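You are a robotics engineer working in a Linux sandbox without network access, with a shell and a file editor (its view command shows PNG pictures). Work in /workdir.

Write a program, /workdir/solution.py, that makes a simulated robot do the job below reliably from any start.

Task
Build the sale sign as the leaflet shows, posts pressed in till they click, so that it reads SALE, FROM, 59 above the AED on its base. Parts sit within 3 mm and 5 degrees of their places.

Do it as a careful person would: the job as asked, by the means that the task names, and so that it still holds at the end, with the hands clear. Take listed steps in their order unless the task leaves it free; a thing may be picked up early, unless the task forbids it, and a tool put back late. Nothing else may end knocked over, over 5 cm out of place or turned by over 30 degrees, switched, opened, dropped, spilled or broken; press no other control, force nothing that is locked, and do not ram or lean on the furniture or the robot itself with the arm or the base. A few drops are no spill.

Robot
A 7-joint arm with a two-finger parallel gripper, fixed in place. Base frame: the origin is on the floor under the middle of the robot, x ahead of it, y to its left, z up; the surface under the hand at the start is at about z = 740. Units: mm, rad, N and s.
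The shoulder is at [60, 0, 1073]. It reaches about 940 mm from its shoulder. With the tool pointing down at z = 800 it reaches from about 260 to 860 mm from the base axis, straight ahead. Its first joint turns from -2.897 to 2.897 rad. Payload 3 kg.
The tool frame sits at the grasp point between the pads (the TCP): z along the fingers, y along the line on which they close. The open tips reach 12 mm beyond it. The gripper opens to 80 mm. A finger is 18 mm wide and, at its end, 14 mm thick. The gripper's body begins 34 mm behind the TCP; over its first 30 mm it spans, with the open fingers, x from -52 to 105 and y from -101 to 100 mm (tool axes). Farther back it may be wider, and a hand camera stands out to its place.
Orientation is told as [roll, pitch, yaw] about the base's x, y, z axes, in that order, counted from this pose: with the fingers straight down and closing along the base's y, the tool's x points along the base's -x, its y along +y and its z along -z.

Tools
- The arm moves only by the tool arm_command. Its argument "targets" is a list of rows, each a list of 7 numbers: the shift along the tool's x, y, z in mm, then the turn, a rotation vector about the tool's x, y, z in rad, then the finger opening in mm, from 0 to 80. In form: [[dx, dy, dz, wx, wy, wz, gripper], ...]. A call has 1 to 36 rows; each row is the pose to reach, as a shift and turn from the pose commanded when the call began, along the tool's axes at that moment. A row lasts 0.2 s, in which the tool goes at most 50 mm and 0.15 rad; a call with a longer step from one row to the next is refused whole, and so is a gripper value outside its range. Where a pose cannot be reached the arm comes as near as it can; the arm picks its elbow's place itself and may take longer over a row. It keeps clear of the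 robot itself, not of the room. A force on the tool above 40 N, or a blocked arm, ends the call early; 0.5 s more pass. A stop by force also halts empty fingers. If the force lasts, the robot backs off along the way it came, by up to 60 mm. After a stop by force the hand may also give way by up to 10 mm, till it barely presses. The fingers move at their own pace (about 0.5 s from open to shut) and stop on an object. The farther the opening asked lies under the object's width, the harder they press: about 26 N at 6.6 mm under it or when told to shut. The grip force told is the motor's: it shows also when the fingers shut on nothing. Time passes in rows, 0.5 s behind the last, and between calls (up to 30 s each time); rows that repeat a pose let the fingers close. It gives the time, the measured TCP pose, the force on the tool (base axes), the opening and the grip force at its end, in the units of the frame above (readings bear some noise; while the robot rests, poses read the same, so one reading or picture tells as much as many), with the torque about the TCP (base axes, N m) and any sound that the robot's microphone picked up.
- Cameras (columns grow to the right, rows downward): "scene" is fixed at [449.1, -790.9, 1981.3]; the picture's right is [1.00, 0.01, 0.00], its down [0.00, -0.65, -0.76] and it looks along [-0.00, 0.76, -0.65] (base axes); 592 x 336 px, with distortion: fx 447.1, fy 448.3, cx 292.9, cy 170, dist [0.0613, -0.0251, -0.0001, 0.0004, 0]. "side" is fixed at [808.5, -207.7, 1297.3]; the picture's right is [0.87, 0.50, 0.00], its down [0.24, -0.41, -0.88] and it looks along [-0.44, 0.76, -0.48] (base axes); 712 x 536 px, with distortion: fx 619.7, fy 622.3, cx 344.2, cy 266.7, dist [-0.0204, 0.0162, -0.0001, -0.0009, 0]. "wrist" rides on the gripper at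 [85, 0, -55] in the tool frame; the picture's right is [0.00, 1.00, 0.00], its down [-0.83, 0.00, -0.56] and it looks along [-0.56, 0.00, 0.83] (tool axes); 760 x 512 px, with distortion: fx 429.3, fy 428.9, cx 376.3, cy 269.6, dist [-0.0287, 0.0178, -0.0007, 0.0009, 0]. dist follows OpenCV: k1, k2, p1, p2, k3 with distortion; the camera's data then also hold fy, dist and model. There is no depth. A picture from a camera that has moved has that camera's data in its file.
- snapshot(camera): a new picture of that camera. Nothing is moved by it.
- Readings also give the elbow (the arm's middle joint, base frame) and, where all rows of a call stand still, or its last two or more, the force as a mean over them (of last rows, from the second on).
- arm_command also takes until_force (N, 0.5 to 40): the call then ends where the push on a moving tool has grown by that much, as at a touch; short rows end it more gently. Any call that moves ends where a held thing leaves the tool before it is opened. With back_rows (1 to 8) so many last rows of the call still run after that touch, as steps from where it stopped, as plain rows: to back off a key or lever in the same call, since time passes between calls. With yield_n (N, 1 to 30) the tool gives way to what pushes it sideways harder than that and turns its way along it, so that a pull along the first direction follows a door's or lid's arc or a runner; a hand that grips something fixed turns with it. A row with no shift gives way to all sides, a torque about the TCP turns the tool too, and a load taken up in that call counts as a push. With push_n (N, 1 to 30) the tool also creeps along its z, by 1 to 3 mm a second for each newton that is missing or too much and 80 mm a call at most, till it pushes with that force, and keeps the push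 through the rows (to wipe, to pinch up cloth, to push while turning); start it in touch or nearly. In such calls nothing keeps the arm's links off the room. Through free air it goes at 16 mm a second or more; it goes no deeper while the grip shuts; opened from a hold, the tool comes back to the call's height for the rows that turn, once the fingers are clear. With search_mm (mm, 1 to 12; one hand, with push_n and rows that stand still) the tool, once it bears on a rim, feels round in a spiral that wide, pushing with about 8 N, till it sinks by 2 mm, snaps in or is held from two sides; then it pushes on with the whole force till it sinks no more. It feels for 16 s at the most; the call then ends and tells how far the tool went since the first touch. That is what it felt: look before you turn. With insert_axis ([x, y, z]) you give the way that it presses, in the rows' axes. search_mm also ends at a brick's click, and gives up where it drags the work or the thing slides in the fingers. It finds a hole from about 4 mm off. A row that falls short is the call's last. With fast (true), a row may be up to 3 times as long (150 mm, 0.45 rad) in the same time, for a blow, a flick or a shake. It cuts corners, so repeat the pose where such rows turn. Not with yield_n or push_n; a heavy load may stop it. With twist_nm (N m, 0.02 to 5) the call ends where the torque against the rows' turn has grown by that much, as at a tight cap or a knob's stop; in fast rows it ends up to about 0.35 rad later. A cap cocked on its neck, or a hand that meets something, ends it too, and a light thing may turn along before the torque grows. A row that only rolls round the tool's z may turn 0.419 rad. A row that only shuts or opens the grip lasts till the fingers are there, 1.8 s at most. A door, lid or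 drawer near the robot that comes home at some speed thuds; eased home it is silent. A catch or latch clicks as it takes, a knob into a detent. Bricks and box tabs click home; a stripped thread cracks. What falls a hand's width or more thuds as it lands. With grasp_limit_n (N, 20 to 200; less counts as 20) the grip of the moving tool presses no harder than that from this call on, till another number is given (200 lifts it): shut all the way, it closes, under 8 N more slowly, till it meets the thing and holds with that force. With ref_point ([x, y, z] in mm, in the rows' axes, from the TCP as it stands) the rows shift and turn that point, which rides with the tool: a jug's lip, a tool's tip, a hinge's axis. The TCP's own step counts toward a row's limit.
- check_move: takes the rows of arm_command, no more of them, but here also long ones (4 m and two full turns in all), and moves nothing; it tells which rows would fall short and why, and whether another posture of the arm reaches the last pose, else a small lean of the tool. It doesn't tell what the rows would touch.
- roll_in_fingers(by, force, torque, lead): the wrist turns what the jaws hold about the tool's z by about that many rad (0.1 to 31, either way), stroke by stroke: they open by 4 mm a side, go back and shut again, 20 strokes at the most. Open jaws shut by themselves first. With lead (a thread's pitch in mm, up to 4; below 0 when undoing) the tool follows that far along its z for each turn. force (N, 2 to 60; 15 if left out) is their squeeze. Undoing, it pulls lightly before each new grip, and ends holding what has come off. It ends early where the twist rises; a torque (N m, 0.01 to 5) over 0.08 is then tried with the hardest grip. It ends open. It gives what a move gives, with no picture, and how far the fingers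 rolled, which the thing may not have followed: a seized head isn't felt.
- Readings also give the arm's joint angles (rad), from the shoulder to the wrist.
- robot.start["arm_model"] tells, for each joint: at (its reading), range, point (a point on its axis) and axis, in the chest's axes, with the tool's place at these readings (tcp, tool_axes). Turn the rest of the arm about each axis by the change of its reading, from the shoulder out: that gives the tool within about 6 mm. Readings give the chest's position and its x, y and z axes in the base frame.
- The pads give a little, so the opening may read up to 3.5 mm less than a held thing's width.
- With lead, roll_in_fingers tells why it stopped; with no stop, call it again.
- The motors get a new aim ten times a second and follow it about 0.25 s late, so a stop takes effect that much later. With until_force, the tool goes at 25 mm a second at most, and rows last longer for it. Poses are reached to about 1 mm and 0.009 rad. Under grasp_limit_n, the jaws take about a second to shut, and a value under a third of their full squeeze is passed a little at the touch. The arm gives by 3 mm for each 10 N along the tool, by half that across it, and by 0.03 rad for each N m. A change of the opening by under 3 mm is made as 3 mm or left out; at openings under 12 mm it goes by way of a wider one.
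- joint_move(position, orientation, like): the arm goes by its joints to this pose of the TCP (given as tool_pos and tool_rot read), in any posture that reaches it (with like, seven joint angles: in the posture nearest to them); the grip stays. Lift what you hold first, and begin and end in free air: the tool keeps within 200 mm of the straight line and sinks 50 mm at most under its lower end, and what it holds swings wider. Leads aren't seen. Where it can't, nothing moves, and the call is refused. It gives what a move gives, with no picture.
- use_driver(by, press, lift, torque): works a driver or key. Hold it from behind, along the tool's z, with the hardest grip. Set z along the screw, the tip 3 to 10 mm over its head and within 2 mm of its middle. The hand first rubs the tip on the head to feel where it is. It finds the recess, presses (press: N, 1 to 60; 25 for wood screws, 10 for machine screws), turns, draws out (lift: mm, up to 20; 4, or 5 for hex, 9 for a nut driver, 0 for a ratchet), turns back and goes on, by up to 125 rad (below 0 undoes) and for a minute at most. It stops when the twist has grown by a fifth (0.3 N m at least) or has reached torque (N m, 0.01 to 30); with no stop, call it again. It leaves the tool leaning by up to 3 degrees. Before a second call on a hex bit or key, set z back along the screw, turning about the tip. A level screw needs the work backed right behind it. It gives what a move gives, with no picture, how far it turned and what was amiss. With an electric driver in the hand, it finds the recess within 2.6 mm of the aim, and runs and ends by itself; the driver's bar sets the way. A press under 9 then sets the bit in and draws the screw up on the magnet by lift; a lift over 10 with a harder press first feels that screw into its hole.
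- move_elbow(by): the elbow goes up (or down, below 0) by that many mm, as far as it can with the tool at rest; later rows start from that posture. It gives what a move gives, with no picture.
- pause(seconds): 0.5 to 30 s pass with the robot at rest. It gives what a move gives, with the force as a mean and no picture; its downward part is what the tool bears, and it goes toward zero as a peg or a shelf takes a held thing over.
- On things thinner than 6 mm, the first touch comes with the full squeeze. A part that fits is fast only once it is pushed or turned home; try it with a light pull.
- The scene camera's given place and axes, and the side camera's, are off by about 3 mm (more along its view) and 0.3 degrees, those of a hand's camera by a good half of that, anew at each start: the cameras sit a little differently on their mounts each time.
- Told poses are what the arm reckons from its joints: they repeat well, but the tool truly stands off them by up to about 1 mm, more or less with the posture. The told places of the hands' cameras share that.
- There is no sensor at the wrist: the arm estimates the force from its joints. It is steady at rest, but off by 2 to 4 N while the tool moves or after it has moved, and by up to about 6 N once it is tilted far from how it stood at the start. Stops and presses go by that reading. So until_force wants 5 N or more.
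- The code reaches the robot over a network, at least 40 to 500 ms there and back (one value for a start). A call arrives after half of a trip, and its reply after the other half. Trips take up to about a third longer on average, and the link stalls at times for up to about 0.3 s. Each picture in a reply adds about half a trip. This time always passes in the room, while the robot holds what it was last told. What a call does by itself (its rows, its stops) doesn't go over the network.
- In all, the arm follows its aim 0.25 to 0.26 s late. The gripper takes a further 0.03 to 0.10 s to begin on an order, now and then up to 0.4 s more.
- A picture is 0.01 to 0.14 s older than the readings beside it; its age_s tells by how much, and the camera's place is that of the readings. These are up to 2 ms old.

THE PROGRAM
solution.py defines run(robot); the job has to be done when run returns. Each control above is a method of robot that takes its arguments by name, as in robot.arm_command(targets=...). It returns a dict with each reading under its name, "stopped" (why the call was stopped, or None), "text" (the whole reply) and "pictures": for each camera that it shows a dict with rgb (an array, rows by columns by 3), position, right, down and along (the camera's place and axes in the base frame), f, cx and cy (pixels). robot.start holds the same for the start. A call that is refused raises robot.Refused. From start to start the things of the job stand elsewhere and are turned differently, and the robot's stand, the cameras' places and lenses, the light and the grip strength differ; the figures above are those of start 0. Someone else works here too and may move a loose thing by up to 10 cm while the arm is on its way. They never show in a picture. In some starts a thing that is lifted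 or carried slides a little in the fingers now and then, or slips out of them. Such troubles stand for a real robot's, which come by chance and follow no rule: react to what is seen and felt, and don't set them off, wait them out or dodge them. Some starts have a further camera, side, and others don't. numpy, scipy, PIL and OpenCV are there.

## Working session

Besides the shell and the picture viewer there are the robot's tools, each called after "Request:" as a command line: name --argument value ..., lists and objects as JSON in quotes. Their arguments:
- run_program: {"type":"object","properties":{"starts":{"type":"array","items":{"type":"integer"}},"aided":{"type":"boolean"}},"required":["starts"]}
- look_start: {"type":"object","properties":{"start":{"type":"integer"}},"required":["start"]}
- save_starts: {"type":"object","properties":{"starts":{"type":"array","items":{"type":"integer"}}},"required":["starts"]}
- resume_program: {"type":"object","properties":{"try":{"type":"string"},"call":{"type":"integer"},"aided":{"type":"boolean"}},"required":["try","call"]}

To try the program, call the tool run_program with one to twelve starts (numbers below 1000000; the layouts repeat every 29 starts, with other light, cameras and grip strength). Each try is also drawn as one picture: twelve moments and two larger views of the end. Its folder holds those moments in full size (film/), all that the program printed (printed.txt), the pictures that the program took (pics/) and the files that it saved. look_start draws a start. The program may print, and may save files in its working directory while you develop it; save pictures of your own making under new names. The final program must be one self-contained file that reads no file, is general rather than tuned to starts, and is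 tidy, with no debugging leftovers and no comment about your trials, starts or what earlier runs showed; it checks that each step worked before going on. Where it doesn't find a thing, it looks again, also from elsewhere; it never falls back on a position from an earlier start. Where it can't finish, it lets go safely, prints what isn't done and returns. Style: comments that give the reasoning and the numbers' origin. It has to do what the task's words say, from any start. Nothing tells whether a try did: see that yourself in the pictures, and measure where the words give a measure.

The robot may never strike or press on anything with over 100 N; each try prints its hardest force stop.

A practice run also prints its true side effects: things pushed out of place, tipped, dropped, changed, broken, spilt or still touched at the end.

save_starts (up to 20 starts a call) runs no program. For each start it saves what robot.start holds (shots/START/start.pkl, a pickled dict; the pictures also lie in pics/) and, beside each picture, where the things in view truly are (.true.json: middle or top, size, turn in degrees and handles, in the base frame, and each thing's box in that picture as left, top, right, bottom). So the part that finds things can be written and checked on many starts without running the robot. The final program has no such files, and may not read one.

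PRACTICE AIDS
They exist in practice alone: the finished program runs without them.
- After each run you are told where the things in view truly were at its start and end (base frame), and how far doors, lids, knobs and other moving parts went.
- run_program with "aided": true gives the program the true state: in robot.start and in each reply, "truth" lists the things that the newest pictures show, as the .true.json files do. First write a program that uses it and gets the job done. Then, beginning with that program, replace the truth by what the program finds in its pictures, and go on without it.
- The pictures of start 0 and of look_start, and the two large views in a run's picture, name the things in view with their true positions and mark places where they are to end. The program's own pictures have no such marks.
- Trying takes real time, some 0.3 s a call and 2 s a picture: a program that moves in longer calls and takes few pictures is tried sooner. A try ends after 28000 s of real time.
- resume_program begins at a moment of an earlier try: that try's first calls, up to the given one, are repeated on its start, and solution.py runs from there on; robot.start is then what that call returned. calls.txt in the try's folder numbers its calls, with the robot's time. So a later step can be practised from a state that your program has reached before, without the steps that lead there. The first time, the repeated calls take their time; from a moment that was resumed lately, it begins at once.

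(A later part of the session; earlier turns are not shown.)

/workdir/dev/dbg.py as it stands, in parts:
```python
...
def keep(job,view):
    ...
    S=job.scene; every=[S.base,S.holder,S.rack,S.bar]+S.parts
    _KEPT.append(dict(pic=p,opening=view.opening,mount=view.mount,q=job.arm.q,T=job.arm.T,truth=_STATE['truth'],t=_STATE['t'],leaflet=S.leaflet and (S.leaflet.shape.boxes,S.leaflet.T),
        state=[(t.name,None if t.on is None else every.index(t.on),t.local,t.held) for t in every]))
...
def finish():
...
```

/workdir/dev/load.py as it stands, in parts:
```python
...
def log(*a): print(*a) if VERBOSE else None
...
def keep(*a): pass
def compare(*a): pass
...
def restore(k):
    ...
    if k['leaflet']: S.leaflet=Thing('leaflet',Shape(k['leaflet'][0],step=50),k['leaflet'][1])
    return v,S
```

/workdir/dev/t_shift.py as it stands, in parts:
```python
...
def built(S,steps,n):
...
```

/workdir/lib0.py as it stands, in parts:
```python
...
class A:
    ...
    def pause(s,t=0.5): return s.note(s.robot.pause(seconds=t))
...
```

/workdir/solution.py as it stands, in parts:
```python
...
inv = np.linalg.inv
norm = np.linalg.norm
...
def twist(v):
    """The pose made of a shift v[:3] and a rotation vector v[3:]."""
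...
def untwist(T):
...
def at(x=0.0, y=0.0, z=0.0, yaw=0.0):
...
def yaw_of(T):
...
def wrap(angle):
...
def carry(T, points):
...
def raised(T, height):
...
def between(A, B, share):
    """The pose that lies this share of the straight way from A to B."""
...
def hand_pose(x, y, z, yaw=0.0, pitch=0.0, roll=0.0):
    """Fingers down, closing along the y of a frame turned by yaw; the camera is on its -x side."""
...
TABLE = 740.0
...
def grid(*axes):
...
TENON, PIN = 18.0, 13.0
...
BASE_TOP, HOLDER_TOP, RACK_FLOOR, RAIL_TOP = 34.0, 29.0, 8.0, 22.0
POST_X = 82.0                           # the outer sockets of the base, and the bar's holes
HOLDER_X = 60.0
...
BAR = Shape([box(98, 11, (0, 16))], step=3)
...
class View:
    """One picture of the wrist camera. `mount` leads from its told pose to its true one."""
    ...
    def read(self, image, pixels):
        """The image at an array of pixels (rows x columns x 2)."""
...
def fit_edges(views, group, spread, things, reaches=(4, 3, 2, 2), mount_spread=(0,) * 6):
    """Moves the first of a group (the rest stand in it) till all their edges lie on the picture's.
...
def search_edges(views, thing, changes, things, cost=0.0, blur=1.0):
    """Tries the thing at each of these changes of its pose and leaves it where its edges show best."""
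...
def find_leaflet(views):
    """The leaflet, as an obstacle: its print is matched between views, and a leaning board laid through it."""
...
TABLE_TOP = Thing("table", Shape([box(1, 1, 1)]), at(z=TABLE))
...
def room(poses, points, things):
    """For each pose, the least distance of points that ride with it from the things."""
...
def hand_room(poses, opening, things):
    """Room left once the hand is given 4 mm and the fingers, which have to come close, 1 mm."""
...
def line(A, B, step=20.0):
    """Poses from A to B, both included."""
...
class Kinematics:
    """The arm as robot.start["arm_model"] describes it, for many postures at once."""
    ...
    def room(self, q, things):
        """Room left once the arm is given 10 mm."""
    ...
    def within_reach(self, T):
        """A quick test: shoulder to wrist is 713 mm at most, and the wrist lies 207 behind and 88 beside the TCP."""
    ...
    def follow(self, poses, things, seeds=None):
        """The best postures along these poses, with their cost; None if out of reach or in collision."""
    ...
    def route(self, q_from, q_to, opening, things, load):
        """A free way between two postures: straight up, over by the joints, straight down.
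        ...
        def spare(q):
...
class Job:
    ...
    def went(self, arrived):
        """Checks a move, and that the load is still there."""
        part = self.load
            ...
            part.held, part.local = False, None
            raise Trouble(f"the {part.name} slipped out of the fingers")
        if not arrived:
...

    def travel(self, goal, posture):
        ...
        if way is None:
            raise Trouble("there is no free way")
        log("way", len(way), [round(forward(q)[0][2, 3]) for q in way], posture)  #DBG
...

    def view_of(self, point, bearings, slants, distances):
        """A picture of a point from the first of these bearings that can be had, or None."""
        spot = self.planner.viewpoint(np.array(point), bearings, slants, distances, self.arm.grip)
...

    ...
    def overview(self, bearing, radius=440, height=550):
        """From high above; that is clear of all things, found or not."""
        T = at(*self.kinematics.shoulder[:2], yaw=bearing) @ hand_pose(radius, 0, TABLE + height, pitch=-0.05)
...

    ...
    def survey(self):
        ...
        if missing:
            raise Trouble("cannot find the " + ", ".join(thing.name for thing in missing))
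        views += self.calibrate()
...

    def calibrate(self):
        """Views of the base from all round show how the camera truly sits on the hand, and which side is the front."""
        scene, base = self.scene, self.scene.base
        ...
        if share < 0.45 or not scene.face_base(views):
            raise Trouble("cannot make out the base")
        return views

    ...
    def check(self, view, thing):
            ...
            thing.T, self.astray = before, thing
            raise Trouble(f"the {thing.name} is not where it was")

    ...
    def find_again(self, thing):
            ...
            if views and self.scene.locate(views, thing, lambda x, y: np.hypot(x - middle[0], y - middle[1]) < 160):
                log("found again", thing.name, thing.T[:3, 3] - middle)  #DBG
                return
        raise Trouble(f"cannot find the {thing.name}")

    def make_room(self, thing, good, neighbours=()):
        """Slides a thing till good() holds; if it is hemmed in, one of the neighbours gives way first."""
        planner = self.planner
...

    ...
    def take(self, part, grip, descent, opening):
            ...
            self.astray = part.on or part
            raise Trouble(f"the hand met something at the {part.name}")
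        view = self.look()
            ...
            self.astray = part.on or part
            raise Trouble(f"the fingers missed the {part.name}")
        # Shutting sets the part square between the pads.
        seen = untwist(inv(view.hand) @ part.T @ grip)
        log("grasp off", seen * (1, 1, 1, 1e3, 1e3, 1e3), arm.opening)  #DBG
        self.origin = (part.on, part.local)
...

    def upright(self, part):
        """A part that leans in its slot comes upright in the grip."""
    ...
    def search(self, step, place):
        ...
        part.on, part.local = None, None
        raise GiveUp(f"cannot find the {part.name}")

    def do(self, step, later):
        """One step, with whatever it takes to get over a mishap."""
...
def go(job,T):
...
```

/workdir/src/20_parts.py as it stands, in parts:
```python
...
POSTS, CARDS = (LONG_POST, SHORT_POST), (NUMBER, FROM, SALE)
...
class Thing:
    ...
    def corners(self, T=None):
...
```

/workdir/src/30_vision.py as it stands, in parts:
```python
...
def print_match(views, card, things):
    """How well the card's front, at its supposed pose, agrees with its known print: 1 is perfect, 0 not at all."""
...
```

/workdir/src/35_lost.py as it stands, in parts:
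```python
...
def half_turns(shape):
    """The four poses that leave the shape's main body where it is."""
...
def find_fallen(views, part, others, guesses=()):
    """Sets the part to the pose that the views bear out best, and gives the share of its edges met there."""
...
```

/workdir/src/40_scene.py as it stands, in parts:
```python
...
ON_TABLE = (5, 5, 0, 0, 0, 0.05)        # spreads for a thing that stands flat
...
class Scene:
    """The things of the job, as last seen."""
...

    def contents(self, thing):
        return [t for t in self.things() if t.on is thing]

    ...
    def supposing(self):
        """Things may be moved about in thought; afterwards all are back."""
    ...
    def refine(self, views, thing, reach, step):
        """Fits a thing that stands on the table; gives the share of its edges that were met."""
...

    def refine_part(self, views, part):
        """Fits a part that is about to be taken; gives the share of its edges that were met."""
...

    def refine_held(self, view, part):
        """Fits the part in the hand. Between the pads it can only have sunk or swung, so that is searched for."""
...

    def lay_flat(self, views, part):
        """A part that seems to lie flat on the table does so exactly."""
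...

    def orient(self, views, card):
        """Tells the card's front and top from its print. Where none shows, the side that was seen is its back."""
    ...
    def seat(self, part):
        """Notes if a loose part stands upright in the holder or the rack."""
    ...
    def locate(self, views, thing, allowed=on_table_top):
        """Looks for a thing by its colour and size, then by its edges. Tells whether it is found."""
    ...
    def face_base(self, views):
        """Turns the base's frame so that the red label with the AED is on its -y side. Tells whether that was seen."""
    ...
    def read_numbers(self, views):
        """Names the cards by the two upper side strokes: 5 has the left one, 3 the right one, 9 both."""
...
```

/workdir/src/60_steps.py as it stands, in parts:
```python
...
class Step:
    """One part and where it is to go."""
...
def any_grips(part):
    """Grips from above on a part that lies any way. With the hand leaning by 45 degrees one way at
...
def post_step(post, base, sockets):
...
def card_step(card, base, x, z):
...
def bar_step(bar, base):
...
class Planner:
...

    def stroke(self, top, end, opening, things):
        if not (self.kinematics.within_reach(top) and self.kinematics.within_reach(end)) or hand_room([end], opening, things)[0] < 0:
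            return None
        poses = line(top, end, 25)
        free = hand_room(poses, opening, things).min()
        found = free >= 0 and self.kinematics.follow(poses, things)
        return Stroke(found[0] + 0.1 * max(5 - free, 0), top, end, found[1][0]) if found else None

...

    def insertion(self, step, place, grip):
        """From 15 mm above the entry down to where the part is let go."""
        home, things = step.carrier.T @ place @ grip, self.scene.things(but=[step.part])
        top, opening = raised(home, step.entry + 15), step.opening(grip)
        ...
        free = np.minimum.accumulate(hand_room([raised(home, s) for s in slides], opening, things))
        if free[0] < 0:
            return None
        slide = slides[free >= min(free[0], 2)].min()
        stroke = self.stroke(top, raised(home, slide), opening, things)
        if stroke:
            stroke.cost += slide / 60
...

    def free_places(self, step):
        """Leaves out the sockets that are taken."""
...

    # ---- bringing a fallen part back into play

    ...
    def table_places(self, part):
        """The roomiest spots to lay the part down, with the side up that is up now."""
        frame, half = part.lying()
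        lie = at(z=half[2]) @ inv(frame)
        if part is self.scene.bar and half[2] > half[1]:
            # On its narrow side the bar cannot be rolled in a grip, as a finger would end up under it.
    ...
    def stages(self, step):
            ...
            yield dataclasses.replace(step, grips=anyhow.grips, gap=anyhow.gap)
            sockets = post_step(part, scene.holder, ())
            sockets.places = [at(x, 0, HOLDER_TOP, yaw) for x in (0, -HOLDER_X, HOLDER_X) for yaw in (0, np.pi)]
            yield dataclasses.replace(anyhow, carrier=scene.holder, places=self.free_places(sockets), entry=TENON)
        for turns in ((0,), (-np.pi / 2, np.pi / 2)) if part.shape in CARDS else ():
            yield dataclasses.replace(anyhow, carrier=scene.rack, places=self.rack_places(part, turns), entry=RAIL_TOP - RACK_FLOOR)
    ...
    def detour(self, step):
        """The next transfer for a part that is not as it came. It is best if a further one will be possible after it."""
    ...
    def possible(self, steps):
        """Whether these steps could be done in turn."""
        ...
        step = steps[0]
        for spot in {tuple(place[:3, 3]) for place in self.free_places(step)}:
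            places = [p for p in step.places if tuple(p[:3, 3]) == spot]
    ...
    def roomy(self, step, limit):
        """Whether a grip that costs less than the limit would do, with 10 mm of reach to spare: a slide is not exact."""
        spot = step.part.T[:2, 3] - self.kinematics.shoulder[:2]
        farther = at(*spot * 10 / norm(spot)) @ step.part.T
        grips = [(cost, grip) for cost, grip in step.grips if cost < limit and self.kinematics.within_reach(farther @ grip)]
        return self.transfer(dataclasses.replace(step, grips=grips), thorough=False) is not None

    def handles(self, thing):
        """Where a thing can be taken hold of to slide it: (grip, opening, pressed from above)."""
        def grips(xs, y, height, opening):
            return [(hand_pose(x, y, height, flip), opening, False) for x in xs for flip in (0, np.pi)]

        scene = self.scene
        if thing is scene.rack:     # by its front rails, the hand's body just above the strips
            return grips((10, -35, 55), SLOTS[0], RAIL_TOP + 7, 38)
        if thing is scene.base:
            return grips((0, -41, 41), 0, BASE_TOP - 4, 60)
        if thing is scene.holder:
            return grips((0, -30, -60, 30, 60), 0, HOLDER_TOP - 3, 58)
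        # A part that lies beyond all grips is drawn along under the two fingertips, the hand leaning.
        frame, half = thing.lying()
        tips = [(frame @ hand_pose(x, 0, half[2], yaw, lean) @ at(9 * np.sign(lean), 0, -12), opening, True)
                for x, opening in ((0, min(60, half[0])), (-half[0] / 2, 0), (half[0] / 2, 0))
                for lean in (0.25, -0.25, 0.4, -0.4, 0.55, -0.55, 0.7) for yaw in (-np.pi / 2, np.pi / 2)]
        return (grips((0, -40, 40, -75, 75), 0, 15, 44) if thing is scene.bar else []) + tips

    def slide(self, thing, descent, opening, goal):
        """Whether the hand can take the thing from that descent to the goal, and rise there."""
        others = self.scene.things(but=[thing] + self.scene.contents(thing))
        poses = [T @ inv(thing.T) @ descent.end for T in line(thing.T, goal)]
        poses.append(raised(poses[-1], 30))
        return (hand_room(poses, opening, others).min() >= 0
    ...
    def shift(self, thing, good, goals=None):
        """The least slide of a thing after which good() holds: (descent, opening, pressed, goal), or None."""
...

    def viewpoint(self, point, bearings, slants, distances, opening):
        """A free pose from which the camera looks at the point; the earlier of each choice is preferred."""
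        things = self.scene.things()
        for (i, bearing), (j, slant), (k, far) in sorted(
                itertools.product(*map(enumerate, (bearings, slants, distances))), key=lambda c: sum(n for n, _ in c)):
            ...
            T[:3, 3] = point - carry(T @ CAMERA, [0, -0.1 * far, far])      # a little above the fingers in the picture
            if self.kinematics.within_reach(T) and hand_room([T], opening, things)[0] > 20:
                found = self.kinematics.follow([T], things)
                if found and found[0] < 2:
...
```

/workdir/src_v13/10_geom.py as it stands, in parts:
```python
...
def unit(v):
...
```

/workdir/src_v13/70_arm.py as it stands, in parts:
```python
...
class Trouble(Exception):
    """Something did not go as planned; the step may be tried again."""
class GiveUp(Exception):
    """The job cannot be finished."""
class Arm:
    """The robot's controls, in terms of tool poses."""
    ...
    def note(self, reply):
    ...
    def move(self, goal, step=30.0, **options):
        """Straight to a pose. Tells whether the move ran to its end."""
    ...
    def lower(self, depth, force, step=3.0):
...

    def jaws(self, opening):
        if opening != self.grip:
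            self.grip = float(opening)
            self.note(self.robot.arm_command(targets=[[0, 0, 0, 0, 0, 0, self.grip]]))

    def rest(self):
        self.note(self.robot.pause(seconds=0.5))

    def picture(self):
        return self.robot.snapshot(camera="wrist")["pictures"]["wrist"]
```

```bash
cd /workdir && python - <<'E'
s=open('src/60_steps.py').read()
s=s.replace('''        lie = at(z=half[2]) @ inv(frame)
''','''        lie = at(z=-carry(inv(frame), part.shape.skin)[:, 2].min()) @ inv(frame)
''')
s=s.replace('''            sockets = post_step(part, scene.holder, ())
            sockets.places = [at(x, 0, HOLDER_TOP, yaw) for x in (0, -HOLDER_X, HOLDER_X) for yaw in (0, np.pi)]
            yield dataclasses.replace(anyhow, carrier=scene.holder, places=self.free_places(sockets), entry=TENON)
''','''            sockets = [at(x, 0, HOLDER_TOP, yaw) for x in (0, -HOLDER_X, HOLDER_X) for yaw in (0, np.pi)]
            yield self.vacant(dataclasses.replace(anyhow, carrier=scene.holder, places=sockets, entry=TENON))
''')
old=s[s.index("    def free_places"):s.index("    # ---- bringing")]
s=s.replace(old,'''    def vacant(self, step):
        """The step without the sockets that are taken."""
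        taken = [t.local[:3, 3] for t in self.scene.contents(step.carrier) if t is not step.part]
        return dataclasses.replace(step, places=[p for p in step.places if all(norm(p[:3, 3] - spot) > 10 for spot in taken)])

''')
s=s.replace("self.free_places(step)}","self.vacant(step).places}")
s=s.replace('''        return self.transfer(dataclasses.replace(step, grips=grips), thorough=False) is not None
''','''        return self.transfer(dataclasses.replace(step, grips=grips), thorough=False) is not None

    def all_roomy(self, steps, after=()):
        """Whether these steps would be easy to do in turn, once those others are done."""
        with self.scene.supposing():
            for step in [*after, *steps]:
                if step in steps and not self.roomy(self.vacant(step), 2.4 if step.part is self.scene.bar else 0.7):
                    return False
                step.part.on, step.part.local = step.carrier, self.vacant(step).places[0]
        return True

    def placeable(self, steps, spare=0):
        """Whether each part could be put in with a plain grip, wherever it comes from, with so much reach to spare."""
        base = self.scene.base
        with self.scene.supposing():
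            base.T = at(*spare * unit(base.T[:2, 3] - self.kinematics.shoulder[:2])) @ base.T
            for step in map(self.vacant, steps):
                if not any(self.insertion(step, place, grip) for place in step.places for cost, grip in step.grips if cost < 0.7):
                    return False
                step.part.on, step.part.local = base, step.places[0]
        return True

    def graspable(self, part):
        step = Step(part, TABLE_TOP, [], any_grips(part), gap=25)
        return any(self.descent(part, grip, step.opening(grip)) for cost, grip in step.grips if cost < 0.45 and grip[2, 0] ** 2 % 1 < 2)
''')
s=s.replace(" for cost, grip in step.grips if cost < 0.45 and grip[2, 0] ** 2 % 1 < 2)"," for _, grip in step.grips if (part.T @ grip)[2, 2] < -0.95)")
s=s.replace('''        spot = step.part.T[:2, 3] - self.kinematics.shoulder[:2]
        farther = at(*spot * 10 / norm(spot)) @ step.part.T
''','''        farther = at(*10 * unit(step.part.T[:2, 3] - self.kinematics.shoulder[:2])) @ step.part.T
''')
open('src/60_steps.py','w').write(s)

s=open('src/70_arm.py').read()
old=s[s.index("    def jaws("):s.index("    def rest(")]
s=s.replace(old,'''    def jaws(self, opening):
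        if opening != self.grip:
            self.grip = float(opening)
            self.note(self.robot.arm_command(targets=[[0, 0, 0, 0, 0, 0, self.grip]]))

    def shut(self, gently):
        """Gently is the least that the gripper has, 20 N; the jaws then take a second longer."""
        self.grip = 0.0
        self.note(self.robot.arm_command(targets=[[0] * 7] * (8 if gently else 1), grasp_limit_n=20 if gently else 200))

''')
open('src/70_arm.py','w').write(s)
E
cat > src/80_job.py <<'E'
# ----------------------------------------------------------------------------
# The job
# ----------------------------------------------------------------------------

def nudges(reach, across_only):
    """Offsets at which to feel for an opening, the nearest first. It takes a part from 1 mm off, so 1.5 mm apart do."""
    steps = np.arange(-4, 5)
    points = grid([0] if across_only else steps, steps) @ ([[1.5, 0], [0, 1.5]] if across_only else [[1.5, 0], [0.75, 1.3]])
    points = points[norm(points, axis=1) < reach]
    return points[np.lexsort((np.arctan2(*points.T), norm(points, axis=1).round(1)))]


class Job:
    def __init__(self, robot):
        self.arm, self.scene = Arm(robot), Scene()
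        self.kinematics = Kinematics(robot.start)
        self.planner = Planner(self.kinematics, self.scene)
        self.mount = np.eye(4)
        self.load = None        # the part in the hand
        self.gripped = None     # its pose there, as it was taken
        self.targets = []       # (step, place): where it is to go, and failing that, where else
        self.homes = {}         # where things stood before they were slid
        self.bumps = 0
        self.steps, self.done = [], []

    # ---- getting about

    def look(self):
        view = View(self.arm.picture(), self.arm.opening, self.mount)
        keep(self, view)  #DBG
        return view

    def unload(self, on=None, local=None):
        """The load is out of the hand: in a known place, or else lost."""
        part, self.load = self.load, None
        part.held, part.lost = False, on is None
        part.on, part.local = on, self.arm.T @ part.local if local is None else local

    def went(self, arrived):
        """Checks a move, and that the load is still there."""
        arm, part, why = self.arm, self.load, self.arm.stopped
        if part and "left the tool" in (why or ""):
            arm.rest(1.5)       # till the fingers have shut
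        if part and arm.opening < 1.2:
            self.unload()
            raise Trouble(f"the {part.name} slipped out of the fingers")
        if not arrived:
            # Something is not as it was thought to be: all that is near the hand is looked at anew.
            self.bumps += 1
            if self.bumps > 5:
                raise GiveUp("the arm keeps meeting something")
            for thing in self.scene.fixtures():
                thing.lost |= thing is not part and not thing.on and norm(thing.T[:2, 3] - arm.T[:2, 3]) < 250
            raise Trouble(f"a move ended early ({why})")

    def travel(self, goal, posture):
        arm, forward = self.arm, self.kinematics.forward
        load = carry(self.load.T, self.load.shape.skin) if self.load else None
        way = self.kinematics.route(arm.q, posture, max(arm.grip, arm.opening), self.scene.things(but=[self.load]), load)
        if way is None:
            raise Trouble("there is no free way")
        log("way", len(way), [round(forward(q)[0][2, 3]) for q in way], posture)  #DBG
        rise, sink = (forward(way[i])[0][:3, 3] - forward(q)[0][:3, 3] for i, q in ((0, arm.q), (-1, posture)))
        if rise[2] > 10:
            self.went(arm.move(at(*rise) @ arm.aim))
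        mishap(self, "carry", way)  #DBG
        for start, end in zip(way, way[1:]):
            # In short pieces a joint move keeps to the way that was checked.
            pieces = int(abs(end - start)[:6].max() / 0.9) + 1
            for q in np.linspace(start, end, pieces + 1)[1:]:
                self.went(arm.jump(at(*sink) @ goal if np.allclose(q, way[-1]) else forward(q)[0], q))
        if sink[2] > 10:
            self.went(arm.move(goal, 15, until_force=15))
        else:
            arm.rest()
            self.went(True)

    def view_of(self, point, bearings, slants, distances):
        """A picture of a point from the first of these bearings that can be had, or None."""
        spot = self.planner.viewpoint(np.array(point), bearings, slants, distances, max(self.arm.grip, self.arm.opening), self.load)
        if spot is None:
            return None
        self.travel(*spot)
        return self.look()

    def bearing(self, point):
        return np.arctan2(*(point[:2] - self.kinematics.shoulder[:2])[::-1])

    def views_round(self, point, distances, turns=(0, 1.3, -1.3)):
        """Pictures of a point from several sides."""
        views = [self.view_of(point, self.bearing(point) + turn + np.array([0, -0.3, 0.3, -0.6]) * (np.sign(turn) or 1),
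                              (0.45, 0.3, 0.6), distances) for turn in turns]
        return [view for view in views if view]

    def overview(self, bearing, radius=440, height=550):
        """From high above; that is clear of all things, found or not."""
        T = at(*self.kinematics.shoulder[:2], yaw=bearing) @ hand_pose(radius, 0, TABLE + height, pitch=-0.05)
        self.travel(T, self.kinematics.follow([T], [])[1][0])
        return self.look()

    def sweeps(self):
        """Overviews of all that is in reach; if asked for more, from farther out and round."""
        yield [self.overview(bearing) for bearing in (1.35, 0.95, 0.55, 0.15, -0.25)]
        yield [self.overview(bearing, 560, 480) for bearing in (-0.7, 0.35, 0.75, 1.15, 1.7)]

    # ---- finding things

    def survey(self):
        scene, views = self.scene, [self.look()]
        if self.arm.T[2, 3] < TABLE + 450:
            self.went(self.arm.move(raised(self.arm.aim, 100)))
        for more in self.sweeps():
            views += more
            scene.leaflet = find_leaflet(views)
            missing = [t for t in (scene.base, scene.rack, scene.holder, scene.bar) if t.local is None and not scene.locate(views, t)]
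            if scene.leaflet and not missing:
                break
        if missing:
            raise Trouble("cannot find the " + ", ".join(thing.name for thing in missing))
        views += self.calibrate()
        for view in views:
            view.mount = self.mount
        for thing in (scene.rack, scene.holder, scene.bar):
            scene.refine(views, thing, 8, 1.5)
        scene.table = cv2.convexHull(np.vstack([thing.corners()[:, :2] for thing in scene.fixtures()]).astype(np.float32))
        compare(self)  #DBG
        return True

    def calibrate(self):
        """Views of the base from all round show how the camera truly sits on the hand, and which side is the front."""
        scene, base = self.scene, self.scene.base
        middle, views = carry(base.T, [0, 0, 20]), []
        sides = yaw_of(base.T) + np.pi / 2 * np.arange(4)
        for side in sorted(sides, key=lambda b: wrap(b - self.bearing(middle) - 0.785)):
            views.append(self.view_of(middle, side + np.array([0, 0.3, -0.3, 0.6, -0.6]), (0.5, 0.35, 0.2), (290, 330, 250, 380)))
        views = [view for view in views if view]
        if len(views) < 2:
            raise Trouble("cannot get views of the base")
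        scene.refine(views, base, 8, 2)
        share, _ = fit_edges(views, [base], ON_TABLE, scene.things(), (8, 6, 4, 3, 2, 2), (2, 2, 2, 0.004, 0.004, 0.004))
        log("mount", len(views), share, untwist(views[0].mount) * (1, 1, 1, 1e3, 1e3, 1e3))  #DBG
        if share < 0.45 or not scene.face_base(views):
            base.lost = True
            raise Trouble("cannot make out the base")
        self.mount = views[0].mount
        return views

    def read_cards(self):
        rack = self.scene.rack
        for turn in (0, 0.4, -0.4):
            bearings = yaw_of(rack.T) + np.pi / 2 + turn + np.array([0, 0.25, -0.25, 0.5, -0.5])
            view = self.view_of(carry(rack.T, [0, 40, 50]), bearings, (0.85, 0.7), (330, 400, 470))
            if view:
                self.check(view, rack)
                if self.scene.read_numbers([view]):
                    return True
        raise Trouble("cannot read the cards")

    def check(self, view, thing):
        """Measures a thing anew. If it is not about where it was, it will have to be looked for."""
        before, scene = thing.T, self.scene
        share = scene.refine([view], thing, 4, 1) if thing in (scene.base, scene.holder, scene.rack) else scene.refine_part([view], thing)
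        log("check", thing.name, share, untwist(inv(before) @ thing.T) * (1, 1, 1, 1e3, 1e3, 1e3))  #DBG
        if share < (0.5 if thing.on or thing in (scene.holder, scene.rack) else 0.38):       # black or bare metal shows fewer edges
            thing.T, thing.lost = before, True
            raise Trouble(f"the {thing.name} is not where it was")

    def find_again(self, thing):
        """Looks for a thing that stands on the table near where it was, from one side after the other."""
        middle, views = thing.T[:3, 3], []
        for turn in (0, 0.7, -0.7):
            views += self.views_round(middle, (480, 420, 540), [turn])
            if views and self.scene.locate(views, thing, lambda x, y: np.hypot(x - middle[0], y - middle[1]) < 160):
                log("found again", thing.name, thing.T[:3, 3] - middle)  #DBG
                break
        else:
            if not any(self.scene.locate(views, thing) for views in self.sweeps()):
                raise Trouble(f"cannot find the {thing.name}")
        thing.lost = False

    def search(self, step):
        """Looks for a part that has fallen or moved: round where it was, else all over the table; then from close by."""
        scene, part, arm = self.scene, step.part, self.arm
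        last, spot = part.T, carry(part.T, part.shape.middle)
        log("search", part.name, spot)  #DBG
        if not arm.grip:
            arm.jaws(30)
        for place in step.places if part.shape not in POSTS else ():      # over its place, it may have fallen right in
            if norm(carry(scene.base.T @ place, part.shape.middle)[:2] - spot[:2]) < 10 and self.verify(step, place):
                return
        guesses = [last] + [other.carrier.T @ place for other, place in self.targets[:2] if other.part is part]

        def found(views):
            if len(views) < 2:
                return False
            scene.review(views, but=part)
            part.on, part.local = None, None
            share = find_fallen(views, part, scene.things(), guesses)
            log("found", len(views), share, part.local is not None and carry(part.T, (part.shape.low + part.shape.high) / 2), true_of(part))  #DBG
            if share < 0.4:
                part.local = last
            return share >= 0.4

        wide = [self.views_round(np.r_[spot[:2], TABLE + 20], (430, 380, 480))]
        for views in itertools.chain(wide, self.sweeps()):
            if found(views):
                guesses = [part.T]
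                close = self.views_round(carry(part.T, part.shape.middle), (270, 310, 360, 420))
                if found(close if len(close) > 1 else close + views):
                    break
        else:
            raise GiveUp(f"cannot find the {part.name}")
        part.lost, self.planner.spurned = False, []
        if part is scene.bar:       # its holes go right through, so either side may be up
            part.T = max(part.T @ half_turns(BAR), key=lambda T: T[2, 2])
        scene.lay_flat(close, part)
        if part.shape in CARDS:
            scene.orient(close + views, part)
            if not part.read and abs(part.T[2, 1]) < 0.5:       # it stands, so its front can be looked at
                behind = np.arctan2(*part.T[1::-1, 1]) + np.array([0, 0.4, -0.4, 0.8, -0.8])
                view = self.view_of(carry(part.T, part.shape.middle), behind, (0.7, 0.55), (300, 380))
                scene.orient(close + [view] * bool(view), part)
        if part.read:
            scene.seat(part)
        log("lies", part.on and part.on.name, part.read, part.T[2, :3], carry(part.T, part.shape.middle))  #DBG

    # ---- sliding things within reach

    def slide(self, thing, plan):
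        descent, opening, pressed, goal = plan
        arm = self.arm
        self.homes.setdefault(thing, thing.T)
        log("slide", thing.name, untwist(inv(thing.T) @ goal), pressed)  #DBG
        arm.jaws(opening)
        self.travel(descent.top, descent.posture)
        handle = inv(thing.T) @ descent.end
        self.check(self.look(), thing)
        self.went(arm.move(thing.T @ handle, 8, until_force=10))
        if pressed:     # with about 8 N: the arm gives by 3 mm for 10 N
            arm.lower(12, 7)
            arm.move(raised(arm.aim, -2.5), 3)
        else:
            arm.shut(gently=False)
        arm.move(goal @ inv(thing.T) @ arm.aim, 6)
        log("slid", arm.T[:3, 3], arm.force, arm.opening)  #DBG
        thing.T, thing.lost = goal, True
        arm.jaws(opening)
        self.went(arm.move(raised(arm.aim, 30)))

    def make_room(self, thing, good, neighbours=()):
        """Slides a thing till good() holds; if it is hemmed in, one of the neighbours gives way first."""
        planner = self.planner
        plan = planner.shift(thing, good)
        if plan:
            return self.slide(thing, plan)
        for other in neighbours:
            with self.scene.supposing():
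                other.local = None
                ideal = planner.shift(thing, good)
            aside = ideal and planner.shift(other, lambda: planner.shift(thing, good, [ideal[-1]]))
            if aside:
                return self.slide(other, aside)
        raise GiveUp(f"the {thing.name} cannot be brought within reach")

    def arrange(self):
        """The base and the bar are brought within reach first, while nothing stands in the way."""
        scene, planner, steps = self.scene, self.planner, self.steps
        if not planner.placeable(steps):
            return self.make_room(scene.base, lambda: planner.placeable(steps, 8), [scene.bar])
        good = functools.partial(planner.all_roomy, steps[-1:], steps[:-1])
        plan = not good() and planner.shift(scene.bar, good)
        return self.slide(scene.bar, plan) if plan else True

    def tidy(self):
        """The rack and the holder go back if they had to be slid far."""
        for thing in (self.scene.rack, self.scene.holder):
            home = self.homes.get(thing)
            if home is not None and thing.off(home) > 42:
                goals = [between(home, thing.T, share) for share in np.arange(0, 35, 5) / thing.off(home)]
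                plan = self.planner.shift(thing, lambda: True, goals[::-1][2:] + goals[::-1][:2])
                if plan is None:
                    raise GiveUp(f"the {thing.name} cannot be slid back")
                return self.slide(thing, plan)
        return True

    # ---- taking and placing

    def plan(self, step, later):
        """The next transfer for the step's part. If it is out of reach, it is slid nearer instead."""
        scene, planner, part = self.scene, self.planner, step.part
        step = planner.vacant(step)

        def leaves_room(place):
            with scene.supposing():
                part.on, part.local = scene.base, place
                return planner.possible(later[:2])

        if part is scene.posts[0]:      # the other posts must still be able to go in beside it
            step.places = list(filter(leaves_room, step.places)) or step.places
        as_it_came = part.on or (part is scene.bar and part.T[2, 2] > 0.999)
        transfer = planner.transfer(step) if as_it_came else planner.detour(step)
        if transfer:
            return transfer
        carrier = part.on or part
        neighbours = [t for t in scene.fixtures() if t not in (carrier, scene.base)]
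        if as_it_came:
            steps = [step] + [s for s in later if s.part.on is carrier]
            return self.make_room(carrier, lambda: planner.all_roomy(steps), neighbours)
        return self.make_room(part, lambda: planner.graspable(part))

    def take(self, transfer):
        arm, scene, step, grip = self.arm, self.scene, transfer.step, transfer.grip
        part, span, opening = step.part, step.span(grip), step.opening(grip)
        edgewise = part.shape in CARDS and span > 10        # the cards are stiff plates, 3 mm thick
        log("plan", step.carrier.name, transfer.cost, grip[:3, 3], grip[:3, 2], transfer.place[:3, 3], (step.carrier.T @ transfer.place @ grip)[:3, 2])  #DBG
        arm.jaws(opening)
        if step.carrier is not scene.base or not part.on and part is not scene.bar:
            if step.carrier is not TABLE_TOP:       # a leaning hand will not see where the part goes in
                for view in self.views_round(carry(step.carrier.T @ transfer.place, [0, 0, 0]), (300, 360, 420), [0]):
                    self.check(view, step.carrier)
        try:
            self.travel(transfer.descent.top, transfer.descent.posture)
            view = self.look()
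            for thing in filter(None, (part.on, part)):
                self.check(view, thing)
            goal = raised(part.T @ grip, 3 * edgewise)
            above = raised(goal, arm.aim[2, 3] - goal[2, 3])
            if norm(untwist(inv(arm.aim) @ above) * (1, 1, 1, 50, 50, 50)) > 2.5:
                self.went(arm.move(above, 8, until_force=10))
            if not arm.move(goal, 8, until_force=10):
                part.lost = True
                arm.move(above, 8)
                raise Trouble(f"the hand met something at the {part.name}")
        except Trouble:
            self.planner.spurned += [transfer.descent.end] * (not part.on and part is not scene.bar)
            raise
        if edgewise and arm.lower(6, 5, 1):        # the tips feel for the table, and stay just off it
            arm.move(raised(arm.aim, 0.5))
        view = self.look()
        if part.on:
            scene.refine_part([view], part)
        arm.shut(gently=edgewise)
        if not span - 2.5 < arm.opening < span + 1.5 or arm.opening < 1.2:
            log("opening", arm.opening)  #DBG
            arm.jaws(opening)
            part.lost = True
            raise Trouble(f"the fingers missed the {part.name}")

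        home = Step(part, part.on or TABLE_TOP, [], [], {scene.holder: TENON, scene.rack: RAIL_TOP - RACK_FLOOR}.get(part.on, 0))
        aside = Step(part, TABLE_TOP, [], [])
        origin = inv(home.carrier.T) @ part.T
        self.targets = [(step, transfer.place), (home, origin)] + [(aside, place) for place in self.planner.table_places(part)]
        # Shutting sets the part square between the pads.
        seen = untwist(inv(view.hand) @ part.T @ grip)
        log("grasp off", seen * (1, 1, 1, 1e3, 1e3, 1e3), arm.opening)  #DBG
        self.gripped = twist(seen * (1, 0, 1, 0, 1, 0)) @ inv(grip)
        self.load, part.on, part.held, part.local = part, None, True, self.gripped
        mishap(self, "lift")  #DBG
        free = not arm.lower(-35, 15, 5)
        self.went(True)
        if not free or abs(arm.opening - span) > 3 or self.slipped(self.look()):
            print(f"The {part.name} has shifted in the fingers, so it is set down and taken anew.")
            log("SLIPPED")  #DBG
            del self.targets[0]
            if self.enter(home, origin, 0):
                self.went(arm.move(raised(arm.aim, 30)))

    def slipped(self, view):
        """Measures the load in the hand, and tells whether it has moved there."""
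        part = self.load
        part.T = self.gripped
        share = self.scene.refine_held(view, part)
        log("load", share, untwist(part.T @ inv(self.gripped)) * (1, 1, 1, 1e3, 1e3, 1e3), part.off(self.gripped))  #DBG
        moved = norm((part.corners() - part.corners(self.gripped))[:, ::2], axis=1).max() > 5
        if moved:
            self.gripped = twist(untwist(part.T @ inv(self.gripped)) * (1, 0, 1, 0, 1, 0)) @ self.gripped
        return moved

    def put(self, step, place):
        """Takes the load to a place and puts it in. Tells whether that could be done."""
        arm, part, carrier = self.arm, step.part, step.carrier
        for _ in range(3):
            insertion = self.planner.insertion(step, place, inv(self.gripped), lenient=True)
            if insertion is None:
                return False
            self.travel(insertion.top, insertion.posture)
            view = self.look()
            if not self.slipped(view):
                break
        # With the hand upright, the camera sees the part and its place together, and their errors cancel.
        sighted = carrier is not TABLE_TOP and arm.T[2, 2] < -0.85
        if not sighted:
            part.T = self.gripped
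        for height in (7, 4, 2, 2) if sighted else (4,):
            if sighted:
                self.check(view, carrier)
            goal = raised(carrier.T @ place, step.entry + height)
            off = untwist(inv(goal) @ view.hand @ part.T)
            log("off", off * (1, 1, 1, 1e3, 1e3, 1e3))  #DBG
            if sighted and height < 7 and norm(off[:2]) < 0.7:
                break
            touched = not arm.move(arm.aim @ inv(view.hand) @ goal @ inv(part.T), 3, until_force=8)
            self.went(True)
            if touched:
                break
            view = self.look()
        entered = self.enter(step, place, insertion.end[2, 3] - (insertion.top[2, 3] - step.entry - 15))
        self.went(arm.move(raised(arm.aim, max(insertion.top[2, 3] - arm.aim[2, 3], 10))))
        return entered

    def enter(self, step, place, slide):
        """Lowers the load from above its entry till `slide` short of its place, feeling about
        where it does not go in at once, and lets go. Tells whether it went in."""
        arm, part, scene = self.arm, step.part, self.scene
        home, post = step.carrier.T @ place, part.shape in POSTS

        def height():
            return (carry(arm.T @ part.T, part.shape.middle) - carry(home, part.shape.middle))[2]

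        hover, arm.clicks = arm.aim, 0
        for number, nudge in enumerate(nudges(5 if post or step.carrier is scene.rack else 3.1, step.carrier is scene.rack)):
            if number:
                arm.move(at(*step.carrier.T[:2, :2] @ nudge) @ hover, 3, until_force=12)
            touched = arm.lower(height() - slide + (4 if slide < 1 else 0), 8, 3)
            self.went(True)
            log("down", nudge, touched, height(), slide)  #DBG
            if post and 3 < height() < step.entry - 3.5:      # it has found the mouth, but rubs
                arm.lower(height(), 14, 1.5)
                self.went(True)
            if height() < slide + 4 or step.carrier is TABLE_TOP:
                break
            hover = raised(hover, max(arm.T[2, 3] + 3 - hover[2, 3], 0))
            self.went(not arm.lower(arm.aim[2, 3] - hover[2, 3], 30, 5))
        else:
            return False
        if post and step.carrier is scene.base:
            if not self.press():
                return False
            self.done.append(part)
        arm.jaws(step.opening(inv(self.gripped)))
        if step.carrier is scene.base or step is not self.targets[0][0] or not step.grips and step.carrier is not TABLE_TOP:
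            self.unload(step.carrier, place)
        else:
            self.unload(None, home)
        return True

    def press(self):
        """Presses a post till it clicks; that takes 12 to 18 N. If no click is heard, a light pull tells."""
        arm = self.arm
        for force in (20, 28, 35):
            arm.lower(16, force, 1.5)
            self.went(True)
            log("press", force, arm.clicks)  #DBG
            if arm.clicks:
                return True
        arm.move(raised(arm.aim, 2))
        fast = arm.lower(-8, 8, 1)
        if not fast:
            arm.lower(-TENON, 15)
        return fast

    def sign_view(self):
        """A picture of the sign's front."""
        base = self.scene.base
        front = yaw_of(base.T) + np.pi / 2 + np.array([0, 0.35, -0.35, 0.7, -0.7])
        view = self.view_of(carry(base.T, [0, 0, 120]), front, (0.9, 0.75, 0.6, 0.45), (370, 430, 320))
        view = view or self.view_of(carry(base.T, [0, 0, 120]), front + np.pi, (0.9, 0.75, 0.6, 0.45), (370, 430, 320))
        if view is None:
            raise Trouble("cannot get a view of the sign")
        self.check(view, base)
        return view

    def verify(self, step, place):
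        """Looks whether a card or the bar sits in its place."""
        part, view = step.part, self.sign_view()
        with self.scene.supposing():
            part.on, part.local = self.scene.base, place
            seated = self.scene.seated(view, part)
        if seated:
            part.on, part.local, part.lost = self.scene.base, place, False
            self.done.append(part)
        return seated

    def advance(self, step, later):
        """Does the next thing that the step's part needs. Tells whether it is in its place."""
        part = step.part
        if part.held:
            if not self.targets:
                raise GiveUp(f"the {part.name} cannot be put down")
            if not self.put(*self.targets[0]):
                del self.targets[0]
        elif part.lost:
            self.search(step)
        elif part.on is self.scene.base:
            part.lost = not self.verify(step, part.local)
        else:
            transfer = self.plan(step, later)
            if transfer:
                self.take(transfer)
        return part in self.done

    def persist(self, action, tries, part=None):
        """Repeats an action till it tells that it is done. Things that have moved are found again first."""
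        reason = "it took too many tries"
        for _ in range(tries):
            try:
                for thing in self.scene.fixtures():
                    if thing.lost and thing is not part:
                        self.find_again(thing)
                if action():
                    return
            except Trouble as trouble:
                reason = str(trouble)
                print(f"Trying again: {reason}.")
                log("TROUBLE", trouble)  #DBG
        raise GiveUp(reason)

    def inspect(self):
        """A last look at the whole sign, which also leaves the hand clear of it."""
        view = self.sign_view()
        self.done = [part for part in self.done if self.scene.seated(view, part)]
        return True

    def build(self):
        scene, base = self.scene, self.scene.base
        self.persist(self.survey, 3)
        self.persist(self.read_cards, 3)
        five, nine = (next(card for card in scene.numbers if card.name == name) for name in "59")
        outer = (-POST_X, POST_X)
        # In the leaflet's order. Each card comes to stand on the one below it.
        self.steps = [post_step(scene.posts[0], base, outer), post_step(scene.posts[1], base, [0]), post_step(scene.posts[2], base, outer),
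                      card_step(five, base, -POST_X / 2, 0), card_step(nine, base, POST_X / 2, 0),
                      card_step(scene.strips[0], base, 0, 100), card_step(scene.strips[1], base, 0, 140), bar_step(scene.bar, base)]
        self.persist(self.arrange, 8)
        for i, step in enumerate(self.steps):
            log("==", step.part.name)  #DBG
            self.persist(functools.partial(self.advance, step, self.steps[i + 1:]), 40, step.part)
        self.persist(self.tidy, 6)
        self.persist(self.inspect, 3)

    def withdraw(self):
        """Ends safely: what is still held is set down, and the hand goes up."""
        for target in list(self.targets[1:6] or self.targets):
            with contextlib.suppress(Trouble, GiveUp):
                if self.load:
                    self.put(*target)
        if self.load:
            self.arm.lower(300, 8, 5)
        self.arm.jaws(40)
        self.arm.lower(-120, 15, 5)


def run(robot):
    job = Job(robot)
    try:
        job.build()
    except (GiveUp, robot.Refused) as reason:
        print(f"Cannot go on: {reason}.")
        log("GIVEUP", reason)  #DBG
        job.look()  #DBG
        job.withdraw()
    finally:  #DBG
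        finish()  #DBG
    missing = [step.part.name for step in job.steps if step.part not in job.done] if job.steps else ["all parts"]
    print("Not in place: " + ", ".join(missing) + "." if missing else "The sign is built.")
E
python - <<'E'
s=open('/workdir/src/40_scene.py').read()
s=s.replace('''    def contents(self, thing):''','''    def fixtures(self):
        """Those that stand on the table by themselves."""
        return [t for t in (self.base, self.holder, self.rack, self.bar) if t.local is not None and not (t.on or t.held)]

    def contents(self, thing):''')
s=s.replace('''    def refine_part(self''','''    def review(self, views, but):
        """What falls may knock other things a little aside."""
        for thing in self.fixtures():
            before = thing.T
            if thing is not but and self.refine(views, thing, 12, 2) < 0.45:
                thing.T = before

    def refine_part(self''')
s=s.replace('''    def lay_flat(self''','''    def seated(self, view, part):
        """Whether a part is seen at its place in the sign: within 2.5 mm, and a card with its print upright."""
        things, place = self.things(), part.T
        with self.supposing():
            middle = at(*part.shape.middle)
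            changes = grid([0], [0], np.arange(-2, 14.1, 0.5), [0], np.arange(-7, 7.1, 0.5) / part.shape.size.max(), [0])
            search_edges([view], part, middle @ twist(changes) @ inv(middle), things,
                         cost=0.01 * (abs(changes[:, 2]) + 100 * abs(changes[:, 4])))
            share, count = fit_edges([view], [part], (0.7, 0.2, 1, 0.003, 0.005, 0.003), things)
            off = part.off(place)
        front = part.shape in CARDS and carry(inv(place), view.told[:3, 3])[1] < -100
        match = print_match([view], part, things) if front else 1.0
        log("seated", part.name, share, count, off, match)  #DBG
        return share > 0.4 and off < 2.5 and match > 0.5

    def lay_flat(self''')
open('/workdir/src/40_scene.py','w').write(s)
s=open('/workdir/src/60_steps.py').read()
s=s.replace('''    def stroke(self, top, end, opening, things):
        if not (self.kinematics.within_reach(top) and self.kinematics.within_reach(end)) or hand_room([end], opening, things)[0] < 0:
            return None
        poses = line(top, end, 25)
        free = hand_room(poses, opening, things).min()
        found = free >= 0 and self.kinematics.follow(poses, things)
''','''    def stroke(self, top, end, opening, things, least=0):
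        if not all(map(self.kinematics.within_reach, (top, end))) or hand_room([end], opening, things)[0] < least:
            return None
        poses = line(top, end, 25)
        free = hand_room(poses, opening, things).min()
        found = free >= least and self.kinematics.follow(poses, things)
''')
s=s.replace('''    def insertion(self, step, place, grip):
        """From 15 mm above the entry down to where the part is let go."""
''','''    def insertion(self, step, place, grip, lenient=False):
        """From 15 mm above the entry down to where the part is let go. Once it is in the hand, and
        sits a little otherwise than planned, the margins may be used up in part."""
''')
s=s.replace('''        if free[0] < 0:
            return None
        slide = slides[free >= min(free[0], 2)].min()
        stroke = self.stroke(top, raised(home, slide), opening, things)
''','''        if free[0] < -2.5 * lenient:
            return None
        slide = slides[free >= min(free[0], 2)].min()
        stroke = self.stroke(top, raised(home, slide), opening, things, -2.5 * lenient)
''')
s=s.replace('''    def viewpoint(self, point, bearings, slants, distances, opening):''','''    def viewpoint(self, point, bearings, slants, distances, opening, load):''')
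s=s.replace('''        things = self.scene.things()
        for (i, bearing)''','''        things = self.scene.things(but=[load])
        for (i, bearing)''')
s=s.replace('''            if self.kinematics.within_reach(T) and hand_room([T], opening, things)[0] > 20:
''','''            clear = load is None or room([T @ load.T], load.shape.skin, things + [TABLE_TOP])[0] > 20
            if clear and self.kinematics.within_reach(T) and hand_room([T], opening, things)[0] > 20:
''')
open('/workdir/src/60_steps.py','w').write(s)
s=open('/workdir/src/70_arm.py').read()
s=s.replace('''    def rest(self):
        self.note(self.robot.pause(seconds=0.5))''','''    def rest(self, seconds=0.5):
        self.note(self.robot.pause(seconds=seconds))''')
open('/workdir/src/70_arm.py','w').write(s)
s=open('/workdir/src/80_job.py').read()
s=s.replace('''        if step.carrier is scene.base or step is not self.targets[0][0] or not step.grips and step.carrier is not TABLE_TOP:
            self.unload(step.carrier, place)
        else:
            self.unload(None, home)
''','''        # In the sign, or back where it came from, it is as expected; elsewhere it has to be looked at.
        if step.carrier is scene.base or (step.carrier is not TABLE_TOP and not step.grips):
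            self.unload(step.carrier, place)
        else:
            self.unload(None, home)
''')
open('/workdir/src/80_job.py','w').write(s)
E
cat >> dev/dbg.py <<'E'
_NAMES={'first long post':'long post','second long post':'long post','short post':'short post','5':'five','9':'nine','FROM':'red word','SALE':'white word','top bar':'top bar'}
def true_of(part):
    T=[t for t in (_STATE['truth'] or []) if _NAMES.get(part.name,'?') in t['name']]
    if part.local is not None: T=sorted(T,key=lambda t:norm(t['centre']-carry(part.T,part.shape.middle)))[:1]
    return [(np.array(t['centre']),t['tilt']) for t in T]
_PLAN={'drop':0.0,'slide':0.0,'only':None}; _HAD=set()
def mishap(job,when,way=None):
    part,arm=job.load,job.arm
    if part is None or (part.name,when) in _HAD: return
    _HAD.add((part.name,when))
    if _PLAN['only'] and part.name not in _PLAN['only']: return
    rng=np.random.default_rng(int(abs(job.scene.base.T[0,3])*1000)+len(_HAD))
    if when=='lift' and rng.random()<_PLAN['slide']:
        s=rng.uniform(5,14 if part.shape in CARDS else 11 if part.shape is BAR else 23); th=rng.normal()*0.02
        arm.jaws(arm.opening+5); arm.move(raised(arm.aim,s)@twist([0,0,0,0,th,0])); arm.jaws(0); log('FORCED SLIDE',s,th*1e3)
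    if when=='carry' and rng.random()<_PLAN['drop']:
        f=rng.uniform(0.15,0.9); K=job.kinematics; q=way[0]+f*(way[1]-way[0]); T=K.forward(q)[0]; arm.jump(T,q)
        d=unit(K.forward(q+0.05*(way[1]-way[0]))[0][:3,3]-T[:3,3])*rng.uniform(3,12); d=inv(T)[:3,:3]@d
        rows=[[*(d*(i+1)).tolist(),0,0,0,0 if i<1 else arm.opening+8] for i in range(4)]
        arm.aim=arm.aim@twist(rows[-1][:6]); arm.note(arm.robot.arm_command(targets=rows)); arm.grip=1.; arm.jaws(0); log('FORCED DROP',f,arm.T[:3,3]); job.went(True)
E
cat >> dev/load.py <<'E'
def mishap(*a): pass
def true_of(*a): pass
E
python - <<'E'
s=open('/workdir/dev/dbg.py').read()
s=s.replace("leaflet=S.leaflet and","prints=[t.print for t in every] if any(t.lost for t in every) else None,table=S.table,flags=[(t.lost,t.read) for t in every],leaflet=S.leaflet and")
open('/workdir/dev/dbg.py','w').write(s)
s=open('/workdir/dev/load.py').read()
s=s.replace("    return v,S\n","    S.table=k.get('table')\n    for t,p in zip(every,k.get('prints') or []): t.print=p\n    for t,f in zip(every,k.get('flags') or []): t.lost,t.read=f\n    return v,S\n")
open('/workdir/dev/load.py','w').write(s)
E
echo "_PLAN.update(drop=0.0,slide=0.6)" > /tmp/p.py && ./build.sh /tmp/p.py && python -m pyflakes solution.py 2>&1 | head
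```

```text
2093 solution.py
python3.13: No module named pyflakes
```

Request:
run_program --starts '[1,8]' --aided true

```text
start 1: the program ran to its end; ended at 577 s after 306 calls; force stops 0; side effects: none; picture: runs/019_start1/film.png
truly, at the start (base frame, mm): sign base middle [434.0, 387.0, 757.0], turned -172.0 degrees; number nine card middle [227.0, 774.0, 798.0], turned -13.0 degrees; number five card middle [393.0, 736.0, 798.0], turned -13.0 degrees; red word strip middle [292.0, 631.0, 768.0], turned -13.0 degrees; white word strip middle [305.0, 689.0, 773.0], turned -13.0 degrees; black top bar middle [572.0, 537.0, 748.0], turned 119.0 degrees; long post middle [713.0, 281.0, 862.0], turned -76.0 degrees; short post middle [699.0, 339.0, 809.0], turned -76.0 degrees; long post middle [727.0, 223.0, 862.0], turned -76.0 degrees; card rack middle [296.0, 694.0, 751.0], turned -13.0 degrees; number three card middle [310.0, 755.0, 798.0], turned -13.0 degrees
truly, at the end (base frame, mm): sign base middle [434.0, 387.0, 757.0], turned -172.0 degrees; number nine card middle [227.0, 773.0, 798.0], turned -13.0 degrees; number five card middle [475.0, 393.0, 824.0], turned -171.0 degrees; red word strip middle [292.0, 630.0, 768.0], turned -13.0 degrees; white word strip middle [305.0, 689.0, 773.0], turned -13.0 degrees; black top bar middle [572.0, 537.0, 748.0], turned 119.0 degrees; long post middle [515.0, 399.0, 868.0], turned 8.0 degrees; short post middle [434.0, 387.0, 814.0], turned 8.0 degrees; long post middle [354.0, 375.0, 868.0], turned -171.0 degrees; number three card middle [310.0, 754.0, 798.0], turned -13.0 degrees; card rack middle [296.0, 693.0, 751.0], turned -13.0 degrees
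The first long post has shifted in the fingers, so it is set down and taken anew.
The short post has shifted in the fingers, so it is set down and taken anew.
The second long post has shifted in the fingers, so it is set down and taken anew.
The 5 has shifted in the fingers, so it is set down and taken anew.
Trying again: a move was refused (it found no way there; nothing moved).
Cannot go on: the 5 cannot be brought within reach.
Not in place: 5, 9, FROM, SALE, top bar.

start 8: the program ran to its end; ended at 956 s after 581 calls; force stops 0; side effects: none; picture: runs/019_start8/film.png
truly, at the start (base frame, mm): sign base middle [435.0, 482.0, 757.0], turned 108.0 degrees; number nine card middle [160.0, 843.0, 798.0], turned -34.0 degrees; number five card middle [301.0, 748.0, 798.0], turned -34.0 degrees; red word strip middle [169.0, 686.0, 768.0], turned -34.0 degrees; white word strip middle [202.0, 736.0, 773.0], turned -34.0 degrees; black top bar middle [569.0, 591.0, 748.0], turned -52.0 degrees; long post middle [663.0, 370.0, 862.0], turned -49.0 degrees; short post middle [624.0, 416.0, 809.0], turned -49.0 degrees; long post middle [702.0, 324.0, 862.0], turned -49.0 degrees; post holder middle [663.0, 370.0, 754.0], turned -49.0 degrees
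truly, at the end (base frame, mm): sign base middle [435.0, 482.0, 757.0], turned 108.0 degrees; number nine card middle [422.0, 521.0, 824.0], turned 108.0 degrees; number five card middle [448.0, 443.0, 824.0], turned 108.0 degrees; red word strip middle [156.0, 630.0, 768.0], turned -34.0 degrees; white word strip middle [189.0, 680.0, 773.0], turned -34.0 degrees; black top bar middle [569.0, 591.0, 748.0], turned -52.0 degrees; long post middle [461.0, 405.0, 868.0], turned 108.0 degrees; short post middle [435.0, 482.0, 814.0], turned -72.0 degrees; long post middle [409.0, 560.0, 868.0], turned 108.0 degrees; sale sign leaflet middle [720.0, 733.0, 873.0], turned -52.0 degrees
The short post has shifted in the fingers, so it is set down and taken anew.
The 5 has shifted in the fingers, so it is set down and taken anew.
The 9 has shifted in the fingers, so it is set down and taken anew.
Cannot go on: the 9 cannot be brought within reach.
Not in place: 9, FROM, SALE, top bar.
```

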